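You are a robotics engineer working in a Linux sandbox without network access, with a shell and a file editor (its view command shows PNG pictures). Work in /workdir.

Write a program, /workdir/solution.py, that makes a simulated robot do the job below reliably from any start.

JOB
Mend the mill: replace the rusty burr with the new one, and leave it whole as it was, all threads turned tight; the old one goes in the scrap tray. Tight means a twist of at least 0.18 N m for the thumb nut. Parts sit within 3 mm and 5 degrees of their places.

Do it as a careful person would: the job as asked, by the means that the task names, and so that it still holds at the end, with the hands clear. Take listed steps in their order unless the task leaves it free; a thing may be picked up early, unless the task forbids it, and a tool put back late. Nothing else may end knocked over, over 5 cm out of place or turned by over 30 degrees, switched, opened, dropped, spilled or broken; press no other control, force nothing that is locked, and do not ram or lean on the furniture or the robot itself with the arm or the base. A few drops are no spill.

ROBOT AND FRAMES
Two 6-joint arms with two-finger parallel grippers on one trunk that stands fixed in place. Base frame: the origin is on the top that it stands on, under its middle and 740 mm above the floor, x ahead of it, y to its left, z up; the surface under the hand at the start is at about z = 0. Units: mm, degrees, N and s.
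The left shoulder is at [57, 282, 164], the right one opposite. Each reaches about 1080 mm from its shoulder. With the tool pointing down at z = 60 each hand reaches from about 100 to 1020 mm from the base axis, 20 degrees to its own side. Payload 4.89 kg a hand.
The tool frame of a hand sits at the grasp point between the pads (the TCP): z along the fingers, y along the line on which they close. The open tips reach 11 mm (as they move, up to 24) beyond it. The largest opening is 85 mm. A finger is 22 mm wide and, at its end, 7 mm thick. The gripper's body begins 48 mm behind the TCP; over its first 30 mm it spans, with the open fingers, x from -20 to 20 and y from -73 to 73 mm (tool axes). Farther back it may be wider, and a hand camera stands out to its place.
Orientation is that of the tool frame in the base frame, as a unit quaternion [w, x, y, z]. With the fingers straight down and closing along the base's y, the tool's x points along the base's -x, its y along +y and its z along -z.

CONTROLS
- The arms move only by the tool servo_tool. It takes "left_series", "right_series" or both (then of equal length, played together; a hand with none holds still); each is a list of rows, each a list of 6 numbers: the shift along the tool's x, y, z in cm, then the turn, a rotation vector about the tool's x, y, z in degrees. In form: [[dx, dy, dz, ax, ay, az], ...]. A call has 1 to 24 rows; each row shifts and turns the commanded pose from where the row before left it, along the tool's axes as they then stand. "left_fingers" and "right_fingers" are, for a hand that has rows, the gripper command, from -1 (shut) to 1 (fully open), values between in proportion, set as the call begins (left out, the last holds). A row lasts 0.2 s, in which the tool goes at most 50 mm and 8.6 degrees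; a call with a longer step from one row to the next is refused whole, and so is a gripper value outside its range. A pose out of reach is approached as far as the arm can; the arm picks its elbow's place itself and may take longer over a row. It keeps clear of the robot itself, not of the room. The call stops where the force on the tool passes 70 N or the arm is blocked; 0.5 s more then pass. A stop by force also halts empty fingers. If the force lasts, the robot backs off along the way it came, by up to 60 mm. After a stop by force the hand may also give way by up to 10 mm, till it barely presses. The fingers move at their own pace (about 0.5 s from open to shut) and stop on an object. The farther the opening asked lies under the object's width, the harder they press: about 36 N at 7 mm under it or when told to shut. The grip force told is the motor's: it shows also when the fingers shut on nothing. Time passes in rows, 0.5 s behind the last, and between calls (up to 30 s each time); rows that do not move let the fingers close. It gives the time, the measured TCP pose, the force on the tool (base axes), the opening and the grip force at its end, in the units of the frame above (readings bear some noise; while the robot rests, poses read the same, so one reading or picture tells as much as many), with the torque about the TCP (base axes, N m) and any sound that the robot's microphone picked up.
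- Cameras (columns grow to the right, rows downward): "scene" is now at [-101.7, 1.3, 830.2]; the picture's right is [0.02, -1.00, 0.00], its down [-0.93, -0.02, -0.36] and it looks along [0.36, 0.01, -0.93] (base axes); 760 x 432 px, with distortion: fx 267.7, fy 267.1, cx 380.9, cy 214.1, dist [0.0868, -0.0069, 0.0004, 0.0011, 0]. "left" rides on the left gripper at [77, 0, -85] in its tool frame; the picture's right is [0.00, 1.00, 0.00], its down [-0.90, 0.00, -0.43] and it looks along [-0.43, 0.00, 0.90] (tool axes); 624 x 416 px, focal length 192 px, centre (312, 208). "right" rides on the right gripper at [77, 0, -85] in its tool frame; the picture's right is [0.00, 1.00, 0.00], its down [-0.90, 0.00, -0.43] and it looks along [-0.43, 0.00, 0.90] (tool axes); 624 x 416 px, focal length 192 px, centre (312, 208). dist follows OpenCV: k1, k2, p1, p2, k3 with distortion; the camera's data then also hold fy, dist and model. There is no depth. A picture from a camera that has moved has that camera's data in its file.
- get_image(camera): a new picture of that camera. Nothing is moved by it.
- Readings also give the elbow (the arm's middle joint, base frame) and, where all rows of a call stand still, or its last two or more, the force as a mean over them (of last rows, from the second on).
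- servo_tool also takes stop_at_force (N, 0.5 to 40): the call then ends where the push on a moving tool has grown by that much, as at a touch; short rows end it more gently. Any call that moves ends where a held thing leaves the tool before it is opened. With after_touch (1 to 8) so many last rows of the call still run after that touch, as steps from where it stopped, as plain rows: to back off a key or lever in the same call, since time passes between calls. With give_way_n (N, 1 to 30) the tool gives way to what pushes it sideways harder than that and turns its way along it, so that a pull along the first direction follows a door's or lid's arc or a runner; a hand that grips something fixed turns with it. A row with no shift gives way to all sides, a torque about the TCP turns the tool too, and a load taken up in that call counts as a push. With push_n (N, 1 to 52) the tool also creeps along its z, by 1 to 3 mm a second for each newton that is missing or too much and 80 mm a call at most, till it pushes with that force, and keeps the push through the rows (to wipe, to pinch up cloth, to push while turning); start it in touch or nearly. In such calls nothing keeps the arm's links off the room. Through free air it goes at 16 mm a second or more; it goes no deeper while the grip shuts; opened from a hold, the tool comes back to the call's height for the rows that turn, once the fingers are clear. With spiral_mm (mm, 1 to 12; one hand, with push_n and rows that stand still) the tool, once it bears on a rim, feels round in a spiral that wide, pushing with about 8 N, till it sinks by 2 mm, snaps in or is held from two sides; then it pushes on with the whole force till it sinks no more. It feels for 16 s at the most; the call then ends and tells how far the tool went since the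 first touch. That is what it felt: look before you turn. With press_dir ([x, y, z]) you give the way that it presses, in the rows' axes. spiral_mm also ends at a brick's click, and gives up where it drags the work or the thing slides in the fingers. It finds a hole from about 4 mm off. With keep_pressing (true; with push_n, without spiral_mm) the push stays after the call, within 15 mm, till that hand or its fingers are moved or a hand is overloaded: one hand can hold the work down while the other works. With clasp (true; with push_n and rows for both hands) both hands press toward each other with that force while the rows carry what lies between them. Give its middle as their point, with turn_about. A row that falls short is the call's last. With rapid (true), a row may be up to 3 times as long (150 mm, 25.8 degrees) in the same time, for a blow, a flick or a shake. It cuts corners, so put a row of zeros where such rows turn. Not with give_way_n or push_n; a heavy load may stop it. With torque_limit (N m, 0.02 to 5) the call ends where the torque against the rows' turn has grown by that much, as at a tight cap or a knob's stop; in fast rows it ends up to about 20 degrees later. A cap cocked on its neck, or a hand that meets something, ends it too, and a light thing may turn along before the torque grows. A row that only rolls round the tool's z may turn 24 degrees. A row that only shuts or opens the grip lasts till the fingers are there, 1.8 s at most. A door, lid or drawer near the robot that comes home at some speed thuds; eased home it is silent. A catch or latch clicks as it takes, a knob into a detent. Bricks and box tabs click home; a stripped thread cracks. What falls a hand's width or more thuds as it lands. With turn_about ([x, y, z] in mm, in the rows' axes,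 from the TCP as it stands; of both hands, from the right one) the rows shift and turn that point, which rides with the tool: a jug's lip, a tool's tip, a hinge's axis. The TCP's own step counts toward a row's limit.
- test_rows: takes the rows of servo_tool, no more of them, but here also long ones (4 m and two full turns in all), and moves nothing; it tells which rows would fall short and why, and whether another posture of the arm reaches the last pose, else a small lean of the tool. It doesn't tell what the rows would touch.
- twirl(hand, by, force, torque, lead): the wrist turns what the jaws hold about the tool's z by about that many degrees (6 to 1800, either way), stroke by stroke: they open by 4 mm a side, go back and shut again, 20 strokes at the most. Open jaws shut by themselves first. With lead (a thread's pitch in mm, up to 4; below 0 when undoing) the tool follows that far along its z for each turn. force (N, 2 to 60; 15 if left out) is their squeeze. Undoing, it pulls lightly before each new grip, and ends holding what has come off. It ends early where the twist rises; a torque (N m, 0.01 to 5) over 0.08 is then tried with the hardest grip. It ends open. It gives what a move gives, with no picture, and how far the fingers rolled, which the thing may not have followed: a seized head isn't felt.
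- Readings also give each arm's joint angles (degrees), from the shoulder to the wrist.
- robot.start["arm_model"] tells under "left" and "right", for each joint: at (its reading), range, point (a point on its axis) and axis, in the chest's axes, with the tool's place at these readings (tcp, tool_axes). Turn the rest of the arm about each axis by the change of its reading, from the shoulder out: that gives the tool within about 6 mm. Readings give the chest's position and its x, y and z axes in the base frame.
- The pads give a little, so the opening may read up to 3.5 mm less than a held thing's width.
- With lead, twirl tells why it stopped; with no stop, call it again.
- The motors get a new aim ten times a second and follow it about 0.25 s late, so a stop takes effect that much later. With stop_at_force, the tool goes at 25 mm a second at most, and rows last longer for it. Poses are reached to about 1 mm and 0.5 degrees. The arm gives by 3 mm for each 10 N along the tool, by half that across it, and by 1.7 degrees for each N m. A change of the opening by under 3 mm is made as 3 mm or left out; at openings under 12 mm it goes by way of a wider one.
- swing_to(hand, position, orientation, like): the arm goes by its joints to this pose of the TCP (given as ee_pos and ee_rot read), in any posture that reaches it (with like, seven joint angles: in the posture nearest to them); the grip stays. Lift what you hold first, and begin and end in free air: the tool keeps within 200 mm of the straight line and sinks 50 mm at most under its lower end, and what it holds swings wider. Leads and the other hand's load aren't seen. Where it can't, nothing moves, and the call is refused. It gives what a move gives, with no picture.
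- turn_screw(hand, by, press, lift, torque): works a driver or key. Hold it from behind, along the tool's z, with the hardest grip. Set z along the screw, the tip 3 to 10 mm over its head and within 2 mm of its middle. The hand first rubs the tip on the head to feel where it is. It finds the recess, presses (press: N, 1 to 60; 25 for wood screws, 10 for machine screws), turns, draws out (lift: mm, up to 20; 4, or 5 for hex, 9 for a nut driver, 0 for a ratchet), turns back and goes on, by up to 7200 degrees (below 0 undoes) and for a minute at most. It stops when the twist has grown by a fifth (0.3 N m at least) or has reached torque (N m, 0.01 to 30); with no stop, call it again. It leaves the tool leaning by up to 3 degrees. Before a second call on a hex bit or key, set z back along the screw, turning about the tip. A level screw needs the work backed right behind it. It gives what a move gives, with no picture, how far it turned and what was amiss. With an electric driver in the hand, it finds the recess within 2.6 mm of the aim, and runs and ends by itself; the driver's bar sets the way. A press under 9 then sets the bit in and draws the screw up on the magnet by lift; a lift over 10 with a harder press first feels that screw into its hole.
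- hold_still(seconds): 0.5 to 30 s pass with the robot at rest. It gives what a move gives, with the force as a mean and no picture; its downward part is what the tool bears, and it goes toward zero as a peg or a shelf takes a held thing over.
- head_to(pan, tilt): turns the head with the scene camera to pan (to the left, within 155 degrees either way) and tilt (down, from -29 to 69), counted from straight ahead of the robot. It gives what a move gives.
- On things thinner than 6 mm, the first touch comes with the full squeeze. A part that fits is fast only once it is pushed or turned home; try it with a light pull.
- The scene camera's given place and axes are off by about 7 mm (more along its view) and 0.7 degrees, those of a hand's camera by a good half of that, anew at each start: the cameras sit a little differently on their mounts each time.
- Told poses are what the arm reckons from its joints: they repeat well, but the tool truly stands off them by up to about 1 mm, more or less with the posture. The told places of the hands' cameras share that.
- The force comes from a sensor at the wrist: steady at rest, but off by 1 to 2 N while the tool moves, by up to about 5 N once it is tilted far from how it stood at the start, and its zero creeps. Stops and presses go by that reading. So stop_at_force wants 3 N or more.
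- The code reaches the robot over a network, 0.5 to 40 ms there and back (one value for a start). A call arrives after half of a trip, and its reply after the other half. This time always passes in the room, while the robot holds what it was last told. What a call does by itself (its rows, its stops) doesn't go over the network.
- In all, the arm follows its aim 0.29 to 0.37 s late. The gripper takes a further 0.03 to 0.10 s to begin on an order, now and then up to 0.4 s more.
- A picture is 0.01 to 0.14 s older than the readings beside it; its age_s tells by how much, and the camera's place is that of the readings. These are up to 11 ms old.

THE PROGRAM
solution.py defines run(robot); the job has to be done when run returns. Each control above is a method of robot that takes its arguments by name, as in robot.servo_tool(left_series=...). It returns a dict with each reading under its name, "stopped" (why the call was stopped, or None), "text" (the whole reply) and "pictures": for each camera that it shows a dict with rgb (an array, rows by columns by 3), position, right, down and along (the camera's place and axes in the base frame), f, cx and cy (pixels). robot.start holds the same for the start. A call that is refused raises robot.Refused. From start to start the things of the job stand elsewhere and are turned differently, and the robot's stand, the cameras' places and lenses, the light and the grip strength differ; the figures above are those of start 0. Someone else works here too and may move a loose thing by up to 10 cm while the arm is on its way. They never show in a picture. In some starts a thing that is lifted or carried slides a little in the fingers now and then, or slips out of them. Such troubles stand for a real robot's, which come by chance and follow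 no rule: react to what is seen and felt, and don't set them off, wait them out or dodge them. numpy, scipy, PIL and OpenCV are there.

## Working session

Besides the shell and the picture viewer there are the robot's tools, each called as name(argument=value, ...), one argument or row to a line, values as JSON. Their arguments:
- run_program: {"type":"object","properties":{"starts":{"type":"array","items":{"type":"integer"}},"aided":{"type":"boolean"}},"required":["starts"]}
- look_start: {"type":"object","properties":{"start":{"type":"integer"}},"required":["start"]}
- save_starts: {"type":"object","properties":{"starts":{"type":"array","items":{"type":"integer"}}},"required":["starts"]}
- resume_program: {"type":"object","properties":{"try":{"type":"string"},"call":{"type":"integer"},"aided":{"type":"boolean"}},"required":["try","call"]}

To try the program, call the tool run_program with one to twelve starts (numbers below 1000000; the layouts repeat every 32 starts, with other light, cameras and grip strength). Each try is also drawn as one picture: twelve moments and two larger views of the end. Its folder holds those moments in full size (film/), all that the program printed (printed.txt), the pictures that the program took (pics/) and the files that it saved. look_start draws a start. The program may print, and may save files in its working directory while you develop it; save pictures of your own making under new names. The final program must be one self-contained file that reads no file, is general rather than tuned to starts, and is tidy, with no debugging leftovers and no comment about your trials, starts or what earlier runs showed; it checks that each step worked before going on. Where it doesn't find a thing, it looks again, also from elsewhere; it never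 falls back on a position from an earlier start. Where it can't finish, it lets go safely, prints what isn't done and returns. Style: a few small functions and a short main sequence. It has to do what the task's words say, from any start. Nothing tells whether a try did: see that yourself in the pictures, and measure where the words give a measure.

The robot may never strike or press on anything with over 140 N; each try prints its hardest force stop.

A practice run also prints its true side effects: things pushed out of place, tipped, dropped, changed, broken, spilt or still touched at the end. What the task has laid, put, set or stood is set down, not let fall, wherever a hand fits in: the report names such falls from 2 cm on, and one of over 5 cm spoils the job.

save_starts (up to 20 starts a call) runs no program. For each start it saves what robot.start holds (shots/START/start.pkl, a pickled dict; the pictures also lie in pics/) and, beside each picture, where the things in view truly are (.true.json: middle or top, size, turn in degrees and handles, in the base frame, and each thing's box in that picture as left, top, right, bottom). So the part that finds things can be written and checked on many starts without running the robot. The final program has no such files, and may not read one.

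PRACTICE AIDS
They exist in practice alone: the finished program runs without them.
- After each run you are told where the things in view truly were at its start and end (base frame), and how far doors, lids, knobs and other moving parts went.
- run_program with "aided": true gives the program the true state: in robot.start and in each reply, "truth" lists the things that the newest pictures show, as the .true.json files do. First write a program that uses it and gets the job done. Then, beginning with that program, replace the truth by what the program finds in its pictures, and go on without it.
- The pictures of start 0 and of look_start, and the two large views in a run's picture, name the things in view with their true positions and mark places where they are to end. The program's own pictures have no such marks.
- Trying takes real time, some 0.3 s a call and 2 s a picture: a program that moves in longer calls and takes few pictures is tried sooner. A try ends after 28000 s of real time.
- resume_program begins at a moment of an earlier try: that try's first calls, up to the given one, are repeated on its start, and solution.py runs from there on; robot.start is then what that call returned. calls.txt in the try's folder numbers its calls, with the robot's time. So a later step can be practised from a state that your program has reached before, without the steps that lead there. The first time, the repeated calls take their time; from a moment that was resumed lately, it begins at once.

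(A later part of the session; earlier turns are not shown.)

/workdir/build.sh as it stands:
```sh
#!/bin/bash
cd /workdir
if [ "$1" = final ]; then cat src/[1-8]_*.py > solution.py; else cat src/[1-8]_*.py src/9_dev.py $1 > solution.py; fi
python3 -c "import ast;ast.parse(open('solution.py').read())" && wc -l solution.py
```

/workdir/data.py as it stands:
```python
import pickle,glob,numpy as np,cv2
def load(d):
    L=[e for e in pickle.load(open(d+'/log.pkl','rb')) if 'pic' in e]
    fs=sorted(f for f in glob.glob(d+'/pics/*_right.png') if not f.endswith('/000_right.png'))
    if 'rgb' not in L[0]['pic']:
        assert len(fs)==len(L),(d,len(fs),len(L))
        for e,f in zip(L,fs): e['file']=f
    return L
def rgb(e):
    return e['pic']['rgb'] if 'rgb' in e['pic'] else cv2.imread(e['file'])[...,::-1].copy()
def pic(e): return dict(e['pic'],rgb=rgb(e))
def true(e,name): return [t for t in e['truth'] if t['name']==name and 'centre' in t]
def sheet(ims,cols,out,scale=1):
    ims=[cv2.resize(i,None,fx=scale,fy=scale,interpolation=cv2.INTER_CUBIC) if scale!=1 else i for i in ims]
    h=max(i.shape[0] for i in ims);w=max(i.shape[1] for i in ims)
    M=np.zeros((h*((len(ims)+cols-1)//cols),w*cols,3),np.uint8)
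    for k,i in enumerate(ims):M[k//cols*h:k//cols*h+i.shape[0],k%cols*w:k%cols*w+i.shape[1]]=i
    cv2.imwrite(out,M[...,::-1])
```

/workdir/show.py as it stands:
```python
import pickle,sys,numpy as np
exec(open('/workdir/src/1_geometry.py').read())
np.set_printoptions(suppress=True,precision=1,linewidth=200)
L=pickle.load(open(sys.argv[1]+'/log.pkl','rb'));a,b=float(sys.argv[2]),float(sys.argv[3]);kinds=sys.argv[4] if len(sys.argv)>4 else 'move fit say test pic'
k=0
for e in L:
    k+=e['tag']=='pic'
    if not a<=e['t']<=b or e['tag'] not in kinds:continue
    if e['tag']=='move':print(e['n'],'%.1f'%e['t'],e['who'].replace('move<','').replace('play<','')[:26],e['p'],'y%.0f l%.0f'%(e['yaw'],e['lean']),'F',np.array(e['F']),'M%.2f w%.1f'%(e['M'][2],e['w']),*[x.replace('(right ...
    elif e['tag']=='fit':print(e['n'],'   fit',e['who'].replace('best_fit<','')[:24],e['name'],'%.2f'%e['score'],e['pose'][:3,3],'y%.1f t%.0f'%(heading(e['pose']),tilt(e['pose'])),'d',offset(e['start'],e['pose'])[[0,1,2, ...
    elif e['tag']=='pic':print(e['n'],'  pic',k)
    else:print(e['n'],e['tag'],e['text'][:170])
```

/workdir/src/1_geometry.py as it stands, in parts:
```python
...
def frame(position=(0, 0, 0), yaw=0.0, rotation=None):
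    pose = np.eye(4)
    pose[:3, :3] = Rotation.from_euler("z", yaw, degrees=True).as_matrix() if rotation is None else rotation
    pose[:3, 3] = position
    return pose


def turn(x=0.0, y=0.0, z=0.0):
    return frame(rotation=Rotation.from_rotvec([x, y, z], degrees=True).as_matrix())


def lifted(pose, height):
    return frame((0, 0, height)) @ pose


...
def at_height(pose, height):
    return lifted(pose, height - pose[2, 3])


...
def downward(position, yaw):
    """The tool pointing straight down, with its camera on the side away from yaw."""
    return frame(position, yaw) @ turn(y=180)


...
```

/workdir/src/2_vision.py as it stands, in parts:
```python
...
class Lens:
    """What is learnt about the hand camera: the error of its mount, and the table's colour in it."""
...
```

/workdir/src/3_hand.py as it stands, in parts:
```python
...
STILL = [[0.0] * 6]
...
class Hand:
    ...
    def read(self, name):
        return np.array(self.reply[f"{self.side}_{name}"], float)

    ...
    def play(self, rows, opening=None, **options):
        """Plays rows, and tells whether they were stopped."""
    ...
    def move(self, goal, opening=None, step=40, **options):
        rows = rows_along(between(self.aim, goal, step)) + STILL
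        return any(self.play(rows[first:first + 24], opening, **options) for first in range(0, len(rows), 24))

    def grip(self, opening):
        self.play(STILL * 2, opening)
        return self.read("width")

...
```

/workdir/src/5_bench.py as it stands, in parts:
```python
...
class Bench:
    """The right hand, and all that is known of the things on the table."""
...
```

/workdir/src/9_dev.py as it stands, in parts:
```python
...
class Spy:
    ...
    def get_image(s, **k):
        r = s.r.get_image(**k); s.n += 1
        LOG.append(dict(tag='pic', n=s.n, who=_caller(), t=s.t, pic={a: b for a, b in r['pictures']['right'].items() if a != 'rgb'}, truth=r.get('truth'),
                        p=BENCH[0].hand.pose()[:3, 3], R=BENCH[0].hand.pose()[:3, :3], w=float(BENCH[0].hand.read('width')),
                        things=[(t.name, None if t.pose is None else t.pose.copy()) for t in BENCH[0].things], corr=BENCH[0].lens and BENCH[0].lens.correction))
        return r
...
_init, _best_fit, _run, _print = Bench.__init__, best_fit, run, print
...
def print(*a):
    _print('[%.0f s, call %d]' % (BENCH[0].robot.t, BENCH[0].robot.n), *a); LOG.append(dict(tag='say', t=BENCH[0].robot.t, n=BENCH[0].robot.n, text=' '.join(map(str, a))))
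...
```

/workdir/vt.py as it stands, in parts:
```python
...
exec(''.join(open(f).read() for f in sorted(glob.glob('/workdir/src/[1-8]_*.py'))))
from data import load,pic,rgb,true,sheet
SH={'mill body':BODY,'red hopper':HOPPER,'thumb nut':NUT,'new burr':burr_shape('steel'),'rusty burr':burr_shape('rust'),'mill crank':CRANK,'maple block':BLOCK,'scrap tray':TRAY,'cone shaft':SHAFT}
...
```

```bash
cd /workdir; python3 show.py runs/020_start3 0 460 "fit say test" | tail -42 | cut -c1-140; python3 show.py runs/020_start3 460 700 "fit say test" | cut -c1-140 | head -20; echo; python3 show.py runs/020_start0 725 770 | cut -c1-170
```

```text
16    fit find_stack<survey<run new burr 0.18 [ 284.3 -411.9   20. ] y89.4 t0 d [-0.8  1.1  0.  -1.3]
16    fit fit_standing<find_stack< block 0.14 [428.8 538.8  -0. ] y158.0 t0 d [-0.2 -1.2 -0.  -4. ]
16    fit find_stack<survey<run block 0.15 [428.6 538.7  -0. ] y159.3 t0 d [-0.2 -0.2 -0.   1.3]
16    fit find_stack<survey<run new burr 0.01 [428.  538.9  20. ] y158.0 t0 d [-0.8  0.1 -0.  -0. ]
16    fit fit_standing<find_stack< scrap tray 0.47 [265.6 307.1   0. ] y108.1 t0 d [-0.4  0.1  0.   0.1]
16    fit find_stack<survey<run scrap tray 0.47 [265.6 307.1   0. ] y108.1 t0 d [-0.  0.  0.  0.]
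19    fit track<approach<fetch mill 0.63 [209.2  69.1   0. ] y220.3 t0 d [-0.4 -0.1  0.  -0.2]
19    fit track<approach<fetch crank 0.58 [208.4  68.9 147.4] y222.2 t0 d [-0.8 -0.2 -0.   1.9]
23    fit track<take<fetch crank 0.57 [209.4  69.4 147.4] y223.0 t0 d [0.6 0.5 0.  0.7]
32    fit track<set_down<park crank 0.76 [299.4 -15.    0. ] y219.1 t1 d [-0.2 -0.3  0.  -1.6]
35    fit track<approach<fetch mill 0.63 [210.2  69.2   0. ] y220.6 t0 d [0.9 0.1 0.  0.3]
35    fit track<approach<fetch thumb nut 0.65 [160.1  26.3 104. ] y220.6 t0 d [-0.   0.1  0.  -0. ]
39    fit track<take<fetch thumb nut 0.64 [159.7  25.8 104. ] y220.6 t0 d [ 0.2 -1.   0.  -0.1]
80    fit track<set_down<park thumb nut 0.60 [119.2 -74.8   0. ] y0.4 t1 d [-0.3 -0.4  0.   0.1]
84    fit track<approach<fetch mill 0.70 [209.1  69.1   0. ] y220.4 t0 d [-1.  -0.1 -0.  -0.2]
84    fit track<approach<fetch thumb nut 0.67 [259.9 111.9 104. ] y220.2 t0 d [ 0.5  0.   0.  -0.2]
88    fit track<take<fetch thumb nut 0.67 [260.1 112.2 104. ] y220.2 t0 d [ 0.9 -0.4  0.   0. ]
131    fit track<set_down<park thumb nut 0.62 [344.6 164.6   0. ] y-59.8 t0 d [-0.1 -0.3  0.   0. ]
134    fit track<approach<fetch mill 0.54 [210.2  69.2   0. ] y220.4 t0 d [1.1 0.1 0.  0. ]
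134    fit track<approach<fetch hopper 0.74 [210.2  69.1 100. ] y220.7 t0 d [-0.1 -0.2  0.   0.3]
138    fit track<take<fetch hopper 0.70 [210.2  68.4 100. ] y220.8 t0 d [ 0.5 -1.2  0.   0.1]
147    fit track<set_down<park hopper 0.68 [376.7  29.8  -0. ] y89.6 t0 d [ 1.8 -0.1 -0.  -0.4]
150    fit track<approach<fetch mill 0.72 [210.   69.2   0. ] y220.4 t0 d [-0.2 -0.  -0.  -0. ]
150    fit track<approach<fetch rusty burr 0.77 [210.2  69.5  78. ] y219.9 t0 d [ 0.2  0.3  0.  -0.5]
154    fit track<take<fetch rusty burr 0.59 [210.7  69.2  78. ] y220.4 t0 d [ 0.9 -0.7  0.   0.5]
159    fit track<discard<bring scrap tray 0.47 [265.4 306.8   0. ] y107.6 t0 d [-0.2 -0.3  0.  -0.5]
164    fit track<set_down<discard rusty burr 0.68 [265.6 307.3   4. ] y108.6 t0 d [ 1.5  0.4 -0.   0.1]
170    fit track<approach<fetch new burr 0.68 [ 254.7 -171.5   20. ] y112.3 t0 d [ 0.6 -0.1 -0.   1.1]
174    fit track<take<fetch new burr 0.64 [ 256.7 -170.9   20. ] y112.5 t0 d [ 0.2 -0.2  0.   0.2]
179    fit track<hover<insert mill 0.76 [209.9  68.9   0. ] y220.5 t0 d [-0.1 -0.3  0.   0. ]
179    fit measure_hold<hover<inser new burr 0.45 [210.7  69.6 173.8] y42.0 t2 d [ 0.2 -0.1  1.   1. ]
182    fit track<hover<insert mill 0.55 [209.8  68.5   0. ] y220.5 t0 d [-0.1 -0.3 -0.   0. ]
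182    fit measure_hold<hover<inser new burr 0.48 [210.5  70.   95.8] y40.5 t0 d [ 0.  -0.  -0.3 -0.3]
188    fit track<check_seated<fit_p mill 0.68 [209.6  69.   -0. ] y220.6 t0 d [-0.1  0.5 -0.   0.1]
188    fit track<check_seated<fit_p new burr 0.75 [209.7  68.6  78. ] y40.0 t0 d [ 0.1 -0.4  0.  -0.6]
194    fit track<approach<fetch hopper 0.04 [381.2  35.5  -0. ] y84.5 t0 d [ 4.6  5.7 -0.  -5.1]
210    fit fit_lying<find_loose<app hopper 0.12 [392.2 -10.3  -2.3] y80.1 t1 d [ 0.2 -0.3 -0.3  0.1]
210    fit fit_lying<find_loose<app hopper 0.12 [392.3 -10.5  -2. ] y80.2 t1 d [ 0.2 -0.3  0.3  0. ]
217    fit fit_lying<find_loose<app hopper 0.09 [278.2 287.9  21.8] y119.9 t1 d [ 0.2 -0.1 -0.2 -0.1]
217    fit fit_lying<find_loose<app hopper 0.09 [278.6 287.3  21.8] y119.9 t1 d [ 0.4 -0.6  0.  -0. ]
224    fit fit_lying<find_loose<app hopper 0.04 [ 305.9 -312.5  114.6] y82.2 t91 d [ 31.9  -2.5  28.6 116.2]
224    fit fit_lying<find_loose<app hopper 0.04 [ 306.1 -311.8  114.9] y73.3 t91 d [0.2 0.8 0.3 0.2]
238    fit fit_lying<find_loose<app hopper 0.09 [464.1 124.  153.8] y-70.2 t180 d [-1.9  2.  43.8 -0.4]
238    fit fit_lying<find_loose<app hopper 0.09 [464.2 123.9 153.5] y-70.4 t180 d [ 0.1 -0.1 -0.3 -0.1]
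245    fit fit_lying<find_loose<app hopper 0.11 [267.7 304.1  10.1] y150.0 t0 d [-0.3  0.1  0.1  0. ]
245    fit fit_lying<find_loose<app hopper 0.11 [267.6 304.1  10.4] y149.7 t0 d [-0.2 -0.   0.3 -0.3]
259    fit fit_lying<find_loose<app hopper 0.15 [393.3 -62.1 -11.3] y90.1 t1 d [-2.7 -0.1 -1.3 -9.9]
259    fit fit_lying<find_loose<app hopper 0.17 [393.  -62.  -10.6] y90.7 t2 d [-0.3  0.1  0.7  0.5]
266    fit fit_lying<find_loose<app hopper 0.05 [293.9 144.2 141.5] y-59.9 t180 d [ 1.9  0.2 55.5  0.2]
266    fit fit_lying<find_loose<app hopper 0.06 [293.9 144.4 141.3] y-60.0 t180 d [-0.1  0.2 -0.2 -0.1]
276    fit fit_lying<find_loose<app hopper 0.09 [ 218.6 -389.7   42.7] y231.2 t91 d [  -7.4   20.3   22.7 -116.4]
276    fit fit_lying<find_loose<app hopper 0.10 [ 218.8 -389.1   43.4] y-119.5 t91 d [ 0.1  0.6  0.8 -0.5]
290    fit fit_lying<find_loose<app hopper 0.10 [514.5  64.8  93.8] y192.6 t90 d [  30.5   18.8   43.8 -110.3]
290    fit fit_lying<find_loose<app hopper 0.10 [514.5  64.7  93.4] y204.9 t90 d [ 0.  -0.1 -0.4 -0.1]
297    fit fit_lying<find_loose<app hopper 0.11 [268.1 305.6   6. ] y140.9 t1 d [ 0.1 -0.4 -0.   0.9]
297    fit fit_lying<find_loose<app hopper 0.12 [268.2 305.5   6. ] y141.3 t1 d [ 0.  -0.   0.   0.4]
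297 say Stopped: the hopper was not found. Not done: fitting the hopper, tightening a thumb nut, tightening a thumb nut, looking at the shaf

382 725.3 grip<screw_on [185.2  97.  133.5] y150 l1 F [-2.1 -2.5  1.9] M-0.03 w26.0
383 726.4 screw_on<fit_part [185.2  97.  133.3] y147 l1 F [-1.3 -0.8  0.4] M0.09 w25.6
384 727.4 screw_on<fit_part [185.1  97.  132.9] y143 l1 F [-1.7  0.4  0.1] M0.00 w25.6
385 728.4 screw_on<fit_part [185.3  97.1 132.6] y139 l1 F [-1.2 -0.8  0.8] M0.11 w25.2
386 729.4 screw_on<fit_part [185.2  97.2 132.5] y135 l1 F [-1.7 -1.1  0.1] M0.29 w25.2
387 730.6 grip<release [185.1  97.  133.6] y135 l1 F [-1.1 -0.5 -0.3] M0.00 w42.0
388 732.3 release [185.7  97.5 178.5] y135 l1 F [-0.6 -0.3 -0.3] M-0.03 w42.0
389   pic 53
389    fit track<check_seated<fit_p mill 0.68 [188.4  30.5   0. ] y-85.9 t0 d [-0.3 -0.4  0.   0.1]
389    fit track<check_seated<fit_p thumb nut 0.64 [184.1  96.6 104. ] y-15.8 t0 d [0.3 0.3 0.  0.1]
390 734.2 travel [185.6  97.  200. ] y135 l1 F [-1.3 -0.8 -0.1] M-0.01 w42.0
391 735.4 travel [189.1  30.2 199.4] y150 l0 F [-1.   0.   0.1] M-0.01 w85.3
392   pic 54
393 739.8 travel [189.1  30.6 200.1] y30 l0 F [-0.8 -0.2 -0.1] M-0.01 w85.3
394   pic 55
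394    fit measure_shaft<run<run shaft 0.45 [188.2  30.6   0. ] y-77.4 t0 d [ 0.3  0.1 -0.   2.5]
397 743.2 travel [ 107.4 -120.5  200.1] y90 l0 F [-0.5  0.5  0.3] M-0.03 w42.4
398 745.2 travel [ 107.2 -120.3   71.1] y90 l0 F [-0.9  0.1  0.2] M0.00 w42.4
399   pic 56
399    fit track<approach<fetch crank 0.75 [ 105.2 -119.7    0. ] y-90.2 t0 d [-0.1 -0.1  0.  -0. ]
400 747.3 take [ 107.1 -120.2   63.9] y90 l0 F [-0.6 -0.6  1.2] M-0.02 w42.4
401 749.7 take [ 107.1 -120.    25.8] y90 l0 F [-0.7 -0.1  0.6] M0.00 w42.4
402 751.3 grip<take [ 107.  -120.    25.8] y90 l0 F [-0.7 -0.3  1.3] M0.00 w23.2
403   pic 57
403    fit track<take<fetch crank 0.66 [ 106.  -119.5    0. ] y-90.8 t0 d [-1.   0.1  0.  -0.6]
404 753.7 lift_off [ 106.9 -120.6   40.6] y90 l0 F [-0.8  0.  -1.3] M-0.05 w23.2
405 755.5 travel [ 106.9 -120.7  205.9] y90 l0 F [-0.8 -0.2 -1. ] M0.00 w23.2
406 757.4 travel [190.2  31.1 205.5] y104 l0 F [-1.3 -0.5 -0.9] M-0.01 w23.2
407 758.4 travel [190.3  31.1 195.6] y104 l0 F [-0.7  0.2 -0.3] M0.00 w23.2
408   pic 58
408    fit track<hover<insert mill 0.79 [189.   30.8   0. ] y-85.9 t0 d [0.6 0.3 0.  0. ]
408    fit measure_hold<hover<inser crank 0.76 [189.2  31.4 170.3] y-76.9 t0 d [ 0.   0.1  0.5 -0. ]
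409 760.4 insert [190.3  31.1 195.5] y104 l1 F [-0.4 -0.1 -0.8] M-0.01 w23.2
410 762.8 insert [189.9  30.5 173. ] y104 l1 F [-1.4 -0.5  1.4] M-0.02 w23.2 stopped in row 9 : the force on the tool changed by as much as was asked
411 764.0 fit_part [189.8  30.5 173. ] y96 l0 F [-0.9  0.   0.2] M-0.02 w23.2
412 765.2 grip<release [189.8  30.5 173. ] y96 l0 F [-0.8 -0.4  0.3] M-0.03 w42.4
413 766.6 release [189.6  31.  218.3] y96 l0 F [-1.  -0.5 -0.3] M-0.01 w42.4
414   pic 59
414    fit track<check_seated<fit_p mill 0.65 [188.6  30.7   0. ] y-85.9 t0 d [-0.4 -0.   0.  -0. ]
414    fit track<check_seated<fit_p crank 0.44 [189.5  31.  147.4] y-78.2 t0 d [ 0.9  0.3 -0.   7.6]
414 say Trying again: the crank does not sit right.
415 768.8 grip<find_loose [189.6  31.  218.1] y96 l0 F [-1.  -0.2 -0.3] M-0.02 w85.3
```

```bash
cd /workdir; cat > tr.py <<'E'
import pickle,sys
L=pickle.load(open(sys.argv[1]+'/log.pkl','rb'));names=sys.argv[2].split(',');last=None
for e in L:
    if e['tag']=='pic' and e['truth']:
        s=[(t['name'][-6:],[int(v) for v in t['centre']],int(t['yaw']),t['tilt']) for t in e['truth'] if 'centre' in t and any(n in t['name'] for n in names)]
        if s!=last and s:print(e['n'],'%.0f'%e['t'],e['who'][:24],*s)
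        last=s
E
python3 tr.py runs/020_start0 shaft,crank | tail -22;  python3 show.py runs/020_start0 825 850 | cut -c1-170
```

```text
6 9 look<survey<run (' shaft', [190, 31, 113], -86, 1) (' crank', [192, -7, 164], -86, 3)
23 61 look<take<fetch (' shaft', [189, 31, 113], -86, 1) (' crank', [192, -7, 164], -86, 3)
32 74 look<set_down<park (' shaft', [190, 32, 113], -86, 0) (' crank', [106, -157, 18], -90, 0)
130 268 look<set_down<park (' shaft', [190, 31, 113], -86, 0) (' crank', [106, -157, 18], -90, 0)
187 365 look<check_seated<fit_pa (' shaft', [190, 31, 113], -76, 0) (' crank', [106, -157, 18], -90, 0)
272 521 look<check_seated<fit_pa (' shaft', [189, 31, 113], -76, 0) (' crank', [106, -157, 18], -90, 0)
403 751 look<take<fetch (' shaft', [189, 31, 113], -76, 0) (' crank', [106, -157, 18], -91, 0)
408 758 look<hover<insert (' shaft', [189, 31, 113], -76, 0) (' crank', [198, -5, 188], -77, 0)
414 767 look<check_seated<fit_pa (' shaft', [189, 31, 113], -76, 1) (' crank', [199, -7, 163], -75, 5)
445 833 look<take<fetch (' shaft', [189, 31, 113], -75, 1) (' crank', [199, -7, 163], -75, 4)
448 837 look<hover<insert (' shaft', [189, 31, 113], -75, 0) (' crank', [198, -6, 191], -76, 3)
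454 846 look<check_seated<fit_pa (' shaft', [189, 31, 113], -82, 1) (' crank', [195, -8, 163], -82, 5)
439 826.6 travel [194.   30.3 235.6] y103 l3 F [-0.6 -0.2  0. ] M-0.02 w42.0
440 827.6 travel [194.   30.2 213.4] y103 l3 F [-1.2  0.6  0.5] M0.00 w42.0
441   pic 69
441    fit track<approach<fetch crank 0.65 [188.4  28.9 143. ] y-75.9 t3 d [-1.9 -1.5 -0.   1.4]
442 829.4 take [191.6  29.2 206. ] y105 l3 F [-0.8  0.4  0.6] M0.00 w42.0
443 831.8 take [190.   29.4 168.1] y105 l3 F [-0.5  0.1  0.6] M0.00 w42.0
444 833.0 grip<take [190.1  29.4 168.4] y105 l3 F [0.  0.3 1.4] M0.00 w23.2
445   pic 70
445    fit track<take<fetch crank 0.55 [188.4  29.9 143. ] y-75.4 t3 d [-0.6  0.8  0.   0.5]
446 835.8 lift_off [189.6  29.4 194.7] y105 l3 F [-0.8  0.5 -1.4] M-0.02 w23.2
447 836.8 hover [189.3  30.3 195.2] y103 l0 F [-0.3  0.1 -0.9] M0.00 w23.2
448   pic 71
448    fit track<hover<insert mill 0.69 [188.9  30.8   0. ] y-85.9 t0 d [ 0.3  0.1 -0.   0. ]
448    fit measure_hold<hover<inser crank 0.64 [188.9  30.7 170.9] y-76.8 t0 d [-0.  -0.1  1.1  0.3]
449 838.9 insert [189.2  31.7 194.9] y103 l0 F [-0.5  0.  -0.7] M-0.01 w23.2
450 841.3 insert [189.6  31.  168.3] y103 l0 F [-1.2 -2.8  7.8] M0.02 w23.2
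451 842.5 fit_part [189.5  30.9 168.1] y94 l0 F [-1.9 -1.6  8.2] M0.03 w23.2
452 844.2 grip<release [189.5  30.9 168.1] y94 l0 F [-1.  -0.2  0.2] M0.00 w42.4
453 845.6 release [189.3  31.2 209.4] y94 l0 F [-0.9 -0.3 -0.3] M-0.01 w42.4
454   pic 72
454    fit track<check_seated<fit_p mill 0.75 [188.3  30.9   0. ] y-85.9 t0 d [-0.5  0.1  0.  -0. ]
454    fit track<check_seated<fit_p crank 0.67 [188.7  29.1 147.4] y-82.5 t0 d [ 0.4 -1.7  0.   3.3]
454 say The mill is mended.
455 848.0 run [189.   30.8 299.1] y94 l0 F [-0.4  0.3 -0.8] M0.00 w42.4
```

```bash
cd /workdir; python3 - <<'E'
import pickle,glob
for d in sorted(glob.glob('runs/019_*')):
    L=[e for e in pickle.load(open(d+'/log.pkl','rb')) if 'truth' in e]
    for e in (L[2],L[-1]):
        if e['tag'] in('end','mill') and L[-1]['tag']=='end':print(d[-7:],e['tag'],[(t['name'][-5:],[int(v) for v in t['centre']],t['yaw'],t['tilt'],t['foot_top_z']) for t in e['truth'] if t['name'] in('mill crank','cone shaft')],[t['yaw'] for t in e['truth'] if t['name']=='mill body'])
E
cat >> data.py <<'E'
def load2(d):
    L=pickle.load(open(d+'/log.pkl','rb'));P=[e for e in L if e['tag']=='pic']
    fs=sorted(f for f in glob.glob(d+'/pics/*_right.png') if not f.endswith('/000_right.png'))
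    assert len(fs)==len(P),(len(fs),len(P))
    for e,f in zip(P,fs): e['file']=f
    return L,P
E
cat > /tmp/t6.py <<'E'
exec(open('/workdir/vt.py').read())
L,P=load2('runs/020_start3');lens=Lens(pic(P[0]));lens.correction=P[-1]['corr']
Q=[e for e in P if 194<=e['n']<=210];print([(e['n'],e['p'].round()) for e in Q])
sheet([(255*(rgb(e)/255)**(1/1.3)).astype(np.uint8) for e in Q[1:7]],3,'/tmp/a.png')
E
python3 /tmp/t6.py
```

```text
start15 mill [('shaft', [274, 66, 113], -94.0, 1, [63.0, 162.0]), ('crank', [271, 27, 164], -94.0, 3, [143.0, 184.0])] [-94.0]
start15 end [('shaft', [273, 65, 113], -94.0, 1, [63.0, 162.0]), ('crank', [270, 26, 163], -93.0, 5, [141.0, 185.0])] [-95.0]
start17 mill [('shaft', [223, 47, 113], -79.0, 1, [63.0, 162.0]), ('crank', [231, 9, 164], -79.0, 3, [143.0, 184.0])] [-79.0]
start17 end [('shaft', [222, 47, 113], -78.0, 0, [63.0, 162.0]), ('crank', [229, 9, 163], -78.0, 4, [141.0, 185.0])] [-79.0]
_start4 mill [('shaft', [210, 40, 113], -76.0, 1, [63.0, 162.0]), ('crank', [219, 3, 164], -76.0, 3, [143.0, 184.0])] [-76.0]
_start4 end [('shaft', [209, 40, 113], -77.0, 1, [63.0, 162.0]), ('crank', [217, 2, 163], -77.0, 5, [141.0, 185.0])] [-76.0]
_start5 mill [('shaft', [189, 51, 113], -114.0, 1, [63.0, 162.0]), ('crank', [173, 15, 164], -114.0, 3, [143.0, 184.0])] [-114.0]
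_start5 end [('shaft', [187, 51, 113], -114.0, 1, [63.0, 162.0]), ('crank', [171, 15, 163], -114.0, 5, [141.0, 185.0])] [-114.0]
_start7 mill [('shaft', [152, 44, 113], -103.0, 1, [63.0, 162.0]), ('crank', [143, 6, 164], -104.0, 3, [143.0, 184.0])] [-104.0]
_start7 end [('shaft', [152, 44, 113], -103.0, 0, [63.0, 162.0]), ('crank', [143, 4, 159], -103.0, 23, [123.0, 195.0])] [-103.0]
_start9 mill [('shaft', [182, 84, 113], -116.0, 1, [63.0, 162.0]), ('crank', [165, 49, 164], -116.0, 3, [143.0, 184.0])] [-116.0]
_start9 end [('shaft', [182, 84, 113], -117.0, 0, [63.0, 162.0]), ('crank', [164, 49, 163], -117.0, 4, [142.0, 184.0])] [-116.0]Traceback (most recent call last):
  File "/tmp/t6.py", line 2, in <module>
    L,P=load2('runs/020_start3');lens=Lens(pic(P[0]));lens.correction=P[-1]['corr']
        ^^^^^
NameError: name 'load2' is not defined. Did you mean: 'load'?
```

View /tmp/a.png

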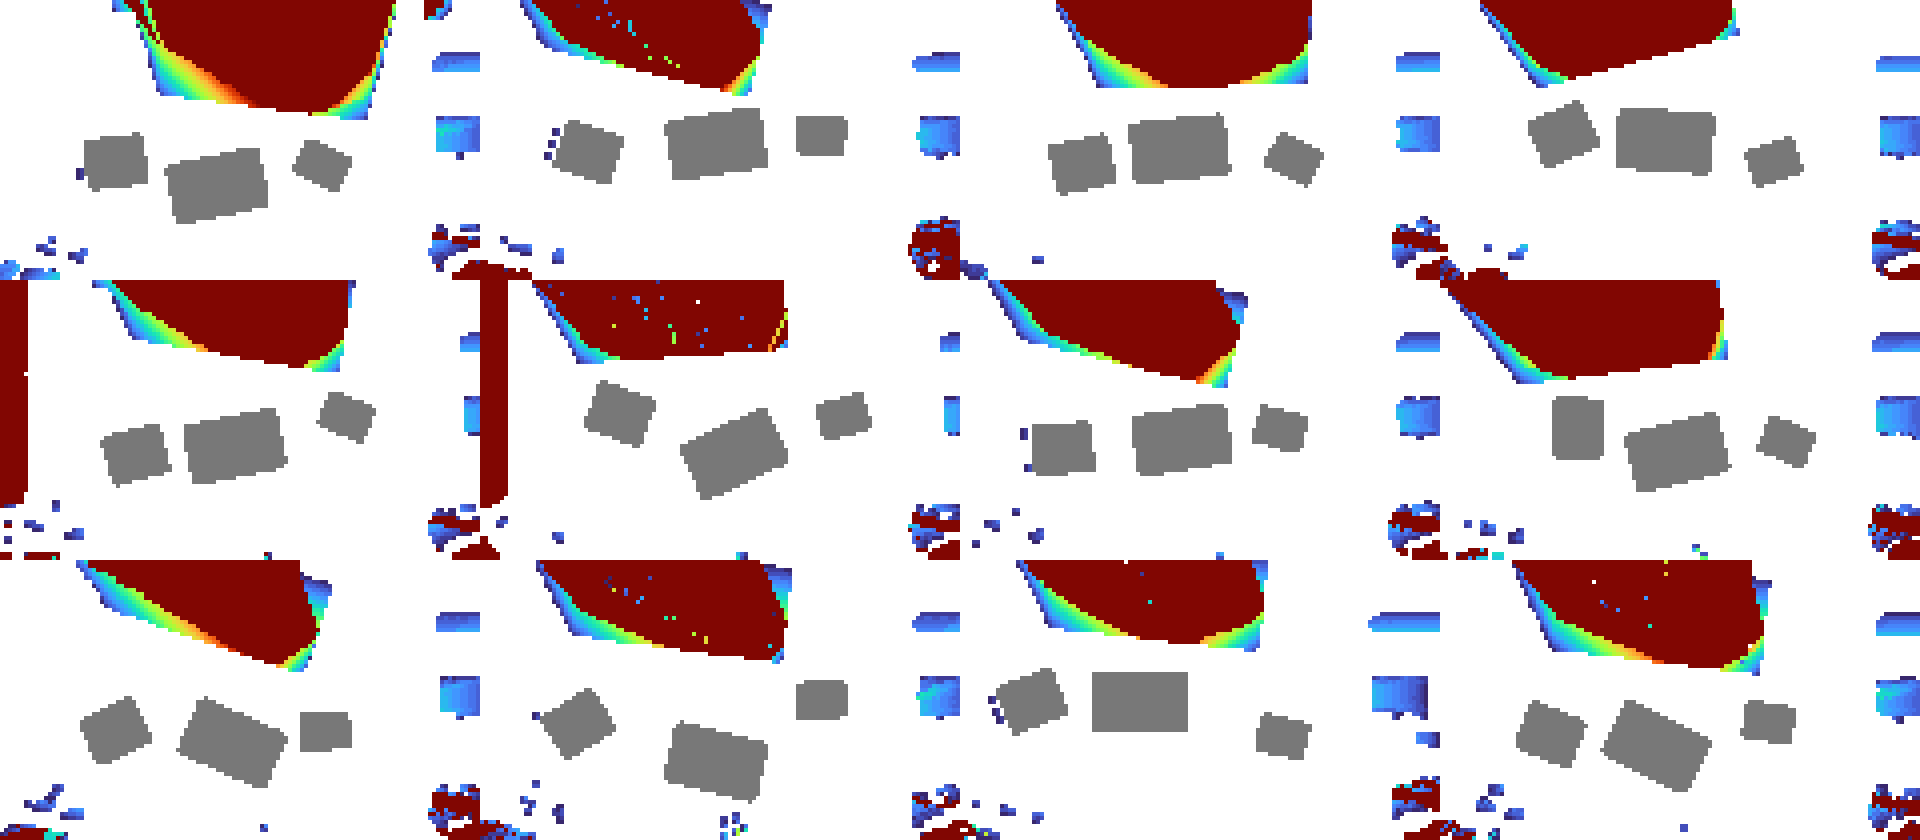

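```bash
cd /workdir; sed -i 's/from data import load,pic/from data import load,load2,pic/' vt.py
cat > x1.py <<'E'

def _exp(robot):
    bench=Bench(robot);h=bench.hand
    seat=at_height(downward((189.9,30.6,0),104),173)
    def report(tag):
        r=robot.r.get_image(camera='right')
        _print(tag,[(t['name'][-5:],[int(v) for v in t['centre']],int(t['yaw']),t['tilt'],[int(v) for v in t['foot_top_z']]) for t in r['truth'] if t['name'] in('mill crank','cone shaft')])
    first=True
    for dx,pitch,press,op in [(0,0,0,42),(0,0,0,28),(1.5,0,0,28),(-1.5,0,0,28),(1.5,0,6,28),(0,0,6,28),(-1.5,0,6,28),(1.5,2,4,28),(0,3,4,28),(1,-2,4,28),(2.5,0,10,42)]:
        if not first:
            h.move(seat,42,step=10);h.grip(0);h.move(lifted(seat,3),step=3)
            h.move(lifted(seat,-1.5),step=2);h.grip(28)
            h.move(lifted(seat,0)@turn(y=-4));h.grip(0);h.move(lifted(seat,2))
        first=False
        g=seat@frame((dx,0,0))@frame((0,0,18))@turn(y=-pitch)@frame((0,0,-18))
        h.move(lifted(g,2),step=5);h.move(lifted(g,-press*.3),step=1);h.play(STILL*3)
        f=h.read('mean force');h.grip(op);h.grip(42);h.move(lifted(seat,40),step=15)
        report('%s F%s'%((dx,pitch,press,op),f))
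    robot.r.hold_still(seconds=30);report('later')
_run=_exp
E
./build.sh x1.py
```

```text
1245 solution.py
```

resume_program(
  try="020_start0",
  call=409,
  aided=true,
)

```text
start 0: the program ran to its end; ended at 983 s after 159 calls; force stops 0; side effects: none; picture: runs/021_start0/film.png
truly, at the start (base frame, mm): mill body middle [190.0, 32.0, 58.0], turned -86.0 degrees; new burr middle [260.0, -162.0, 31.0], turned -71.0 degrees; cone shaft middle [190.0, 31.0, 113.0], turned -86.0 degrees; red hopper middle [190.0, 32.0, 121.0], turned -86.0 degrees; mill crank middle [192.0, -7.0, 164.0], turned -86.0 degrees; thumb nut middle [185.0, 97.0, 114.0], turned -86.0 degrees; thumb nut middle [194.0, -34.0, 114.0], turned -86.0 degrees; rusty burr middle [190.0, 32.0, 89.0], turned -86.0 degrees; scrap tray top [214.0, 309.0, 4.0], turned -82.0 degrees; leaflet middle [431.0, 154.0, 133.0], turned -89.0 degrees; scrap tray middle [214.0, 309.0, 14.0], turned -82.0 degrees
truly, at the end (base frame, mm): mill body middle [189.0, 31.0, 58.0], turned -86.0 degrees; new burr middle [190.0, 31.0, 89.0], turned -86.0 degrees; cone shaft middle [189.0, 31.0, 113.0], turned -76.0 degrees; red hopper middle [189.0, 31.0, 121.0], turned -86.0 degrees; mill crank middle [198.0, -7.0, 163.0], turned -76.0 degrees; thumb nut middle [185.0, 97.0, 114.0], turned -58.0 degrees; thumb nut middle [194.0, -35.0, 114.0], turned 23.0 degrees; rusty burr middle [215.0, 310.0, 15.0], turned 8.0 degrees; scrap tray top [214.0, 310.0, 4.0], turned -82.0 degrees; maple block middle [260.0, -162.0, 10.0], turned -71.0 degrees; leaflet middle [431.0, 154.0, 133.0], turned -89.0 degrees; scrap tray middle [214.0, 310.0, 14.0], turned -82.0 degrees
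(0, 0, 0, 42) F[-0.57 -0.32 -0.02] [('shaft', [189, 31, 113], -76, 1, [63, 162]), ('crank', [199, -7, 163], -76, 5, [141, 185])]
(0, 0, 0, 28) F[-3.72  3.84  0.19] [('shaft', [189, 31, 113], -76, 1, [63, 162]), ('crank', [198, -7, 163], -76, 5, [141, 185])]
(1.5, 0, 0, 28) F[-4.54  7.3   2.18] [('shaft', [189, 31, 113], -76, 1, [63, 162]), ('crank', [199, -7, 163], -76, 5, [141, 185])]
(-1.5, 0, 0, 28) F[-0.79 -0.16  0.4 ] [('shaft', [189, 31, 113], -76, 1, [63, 162]), ('crank', [198, -7, 163], -76, 5, [141, 185])]
(1.5, 0, 6, 28) F[-4.1   6.89  2.44] [('shaft', [189, 31, 113], -77, 1, [63, 162]), ('crank', [198, -7, 163], -76, 5, [141, 185])]
(0, 0, 6, 28) F[-4.27  3.7   4.59] [('shaft', [189, 31, 113], -77, 1, [63, 162]), ('crank', [198, -7, 163], -77, 5, [141, 185])]
(-1.5, 0, 6, 28) F[-0.78 -0.08  2.94] [('shaft', [189, 31, 113], -77, 1, [63, 162]), ('crank', [198, -7, 163], -77, 5, [141, 185])]
(1.5, 2, 4, 28) F[-4.63  8.38  2.35] [('shaft', [189, 31, 113], -77, 1, [63, 162]), ('crank', [198, -7, 163], -77, 3, [143, 184])]
(0, 3, 4, 28) F[-3.74  4.2   3.64] [('shaft', [189, 31, 113], -76, 1, [63, 162]), ('crank', [199, -7, 163], -76, 5, [141, 185])]
(1, -2, 4, 28) F[-4.63  6.8   1.32] [('shaft', [189, 31, 113], -76, 1, [63, 162]), ('crank', [198, -7, 163], -76, 5, [141, 185])]
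(2.5, 0, 10, 42) F[-4.97 10.03  3.97] [('shaft', [189, 31, 113], -76, 1, [63, 162]), ('crank', [198, -7, 163], -76, 5, [141, 185])]
later [('shaft', [189, 31, 113], -76, 1, [63, 162]), ('crank', [198, -7, 163], -76, 5, [141, 185])]
```

```bash
cd /workdir; cat > x1.py <<'E'

def _exp(robot):
    bench=Bench(robot);h=bench.hand
    seat=at_height(downward((189.3,30.5,0),104),173)
    def about(dx,pitch):return seat@frame((dx,0,0))@frame((0,0,22))@turn(y=-pitch)@frame((0,0,-22))
    def report():
        r=robot.r.get_image(camera='right')
        return [(t['tilt'],int(t['foot_top_z'][0])) for t in r['truth'] if t['name']=='mill crank'][0]
    tl=None
    for press in (5,):
      for dx in (0,1,2,3.5,-1):
        line='press %s dx %s:'%(press,dx)
        for pitch in (0,1,2,2.5,3,3.5):
            if tl:
                h.move(about(.3,tl[0]-.2),42,step=10);h.grip(0)
            g=about(dx,pitch)
            h.move(lifted(g,2),step=5);h.move(lifted(g,-press*.3),step=1);h.play(STILL*3)
            f=seat[:3,:3].T@h.read('mean force');h.grip(42);h.move(lifted(seat,30),step=15)
            tl=report();line+=' p%s F(%.0f %.0f %.0f)%s'%(pitch,*f,tl)
        _print(line)
_run=_exp
E
./build.sh x1.py
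```

```text
1246 solution.py
```

resume_program(
  try="020_start0",
  call=409,
  aided=true,
)

```text
start 0: the program ran to its end; ended at 1055 s after 238 calls; force stops 0; side effects: none; picture: runs/022_start0/film.png
truly, at the start (base frame, mm): mill body middle [190.0, 32.0, 58.0], turned -86.0 degrees; new burr middle [260.0, -162.0, 31.0], turned -71.0 degrees; cone shaft middle [190.0, 31.0, 113.0], turned -86.0 degrees; red hopper middle [190.0, 32.0, 121.0], turned -86.0 degrees; mill crank middle [192.0, -7.0, 164.0], turned -86.0 degrees; thumb nut middle [185.0, 97.0, 114.0], turned -86.0 degrees; thumb nut middle [194.0, -34.0, 114.0], turned -86.0 degrees; rusty burr middle [190.0, 32.0, 89.0], turned -86.0 degrees; scrap tray top [214.0, 309.0, 4.0], turned -82.0 degrees; leaflet middle [431.0, 154.0, 133.0], turned -89.0 degrees; scrap tray middle [214.0, 309.0, 14.0], turned -82.0 degrees
truly, at the end (base frame, mm): mill body middle [187.0, 29.0, 58.0], turned -84.0 degrees; new burr middle [188.0, 29.0, 89.0], turned -84.0 degrees; cone shaft middle [187.0, 29.0, 113.0], turned -76.0 degrees; red hopper middle [187.0, 29.0, 121.0], turned -84.0 degrees; mill crank middle [197.0, -9.0, 163.0], turned -76.0 degrees; thumb nut middle [181.0, 95.0, 114.0], turned -57.0 degrees; thumb nut middle [194.0, -36.0, 114.0], turned 24.0 degrees; rusty burr middle [215.0, 310.0, 15.0], turned 8.0 degrees; scrap tray top [214.0, 310.0, 4.0], turned -82.0 degrees; maple block middle [260.0, -162.0, 10.0], turned -71.0 degrees; leaflet middle [431.0, 154.0, 133.0], turned -89.0 degrees; scrap tray middle [214.0, 310.0, 14.0], turned -82.0 degrees; yellow pot lid middle [524.0, 456.0, 590.0], turned 90.0 degrees; bamboo tray middle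 [600.0, 410.0, 585.0], turned 0.0 degrees
press 5 dx 0: p0 F(0 -0 -3)(5, 141) p1 F(-0 1 -3)(5, 141) p2 F(0 1 -3)(3, 143) p2.5 F(0 2 -6)(2, 144) p3 F(0 2 -5)(3, 142) p3.5 F(-1 1 -5)(5, 141)
press 5 dx 1: p0 F(-2 1 -2)(5, 141) p1 F(-1 1 -2)(5, 141) p2 F(-1 1 -3)(2, 144) p2.5 F(-4 -1 -4)(5, 141) p3 F(-1 1 -3)(5, 141) p3.5 F(-3 0 -5)(4, 142)
press 5 dx 2: p0 F(-4 1 -3)(5, 141) p1 F(-3 1 -2)(5, 141) p2 F(-4 0 -3)(2, 144) p2.5 F(-16 -1 0)(5, 141) p3 F(-4 0 -3)(3, 143) p3.5 F(-7 1 -4)(4, 142)
press 5 dx 3.5: p0 F(-11 2 -3)(5, 141) p1 F(-8 3 -3)(5, 141) p2 F(-7 2 -2)(4, 142) p2.5 F(-8 1 -4)(5, 141) p3 F(-7 2 -2)(3, 143) p3.5 F(-19 8 -3)(5, 141)
press 5 dx -1: p0 F(13 10 -7)(5, 141) p1 F(3 6 -5)(5, 141) p2 F(3 6 -5)(5, 141) p2.5 F(1 4 -3)(5, 141) p3 F(3 5 -4)(5, 141) p3.5 F(4 5 -4)(5, 141)
```

```bash
cd /workdir; cat > /tmp/t6.py <<'E'
exec(open('/workdir/vt.py').read())
L,P=load2('runs/020_start3');lens=Lens(pic(P[0]));lens.correction=P[-1]['corr']
Q=[e for e in P if 194<=e['n']<=210];print([(e['n'],e['p'].round()) for e in Q])
sheet([(255*(rgb(e)/255)**(1/1.3)).astype(np.uint8) for e in Q[1:7]],3,'/tmp/a.png')
E
python3 /tmp/t6.py; python3 tr.py runs/020_start3 hopper | tail -5
```

```text
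[(194, array([377.,  30.,  84.])), (199, array([377.,  30., 220.])), (201, array([377.,  30., 220.])), (203, array([377.,  30., 220.])), (206, array([384.,   0., 108.])), (208, array([384.,   0., 108.])), (210, array([385.,   0., 108.]))]
6 10 look<survey<run ('hopper', [210, 70, 121], -139, 0)
147 300 look<set_down<park ('hopper', [377, 30, 21], 90, 0)
194 373 look<approach<fetch ('hopper', [391, -41, 21], 92, 0)
```

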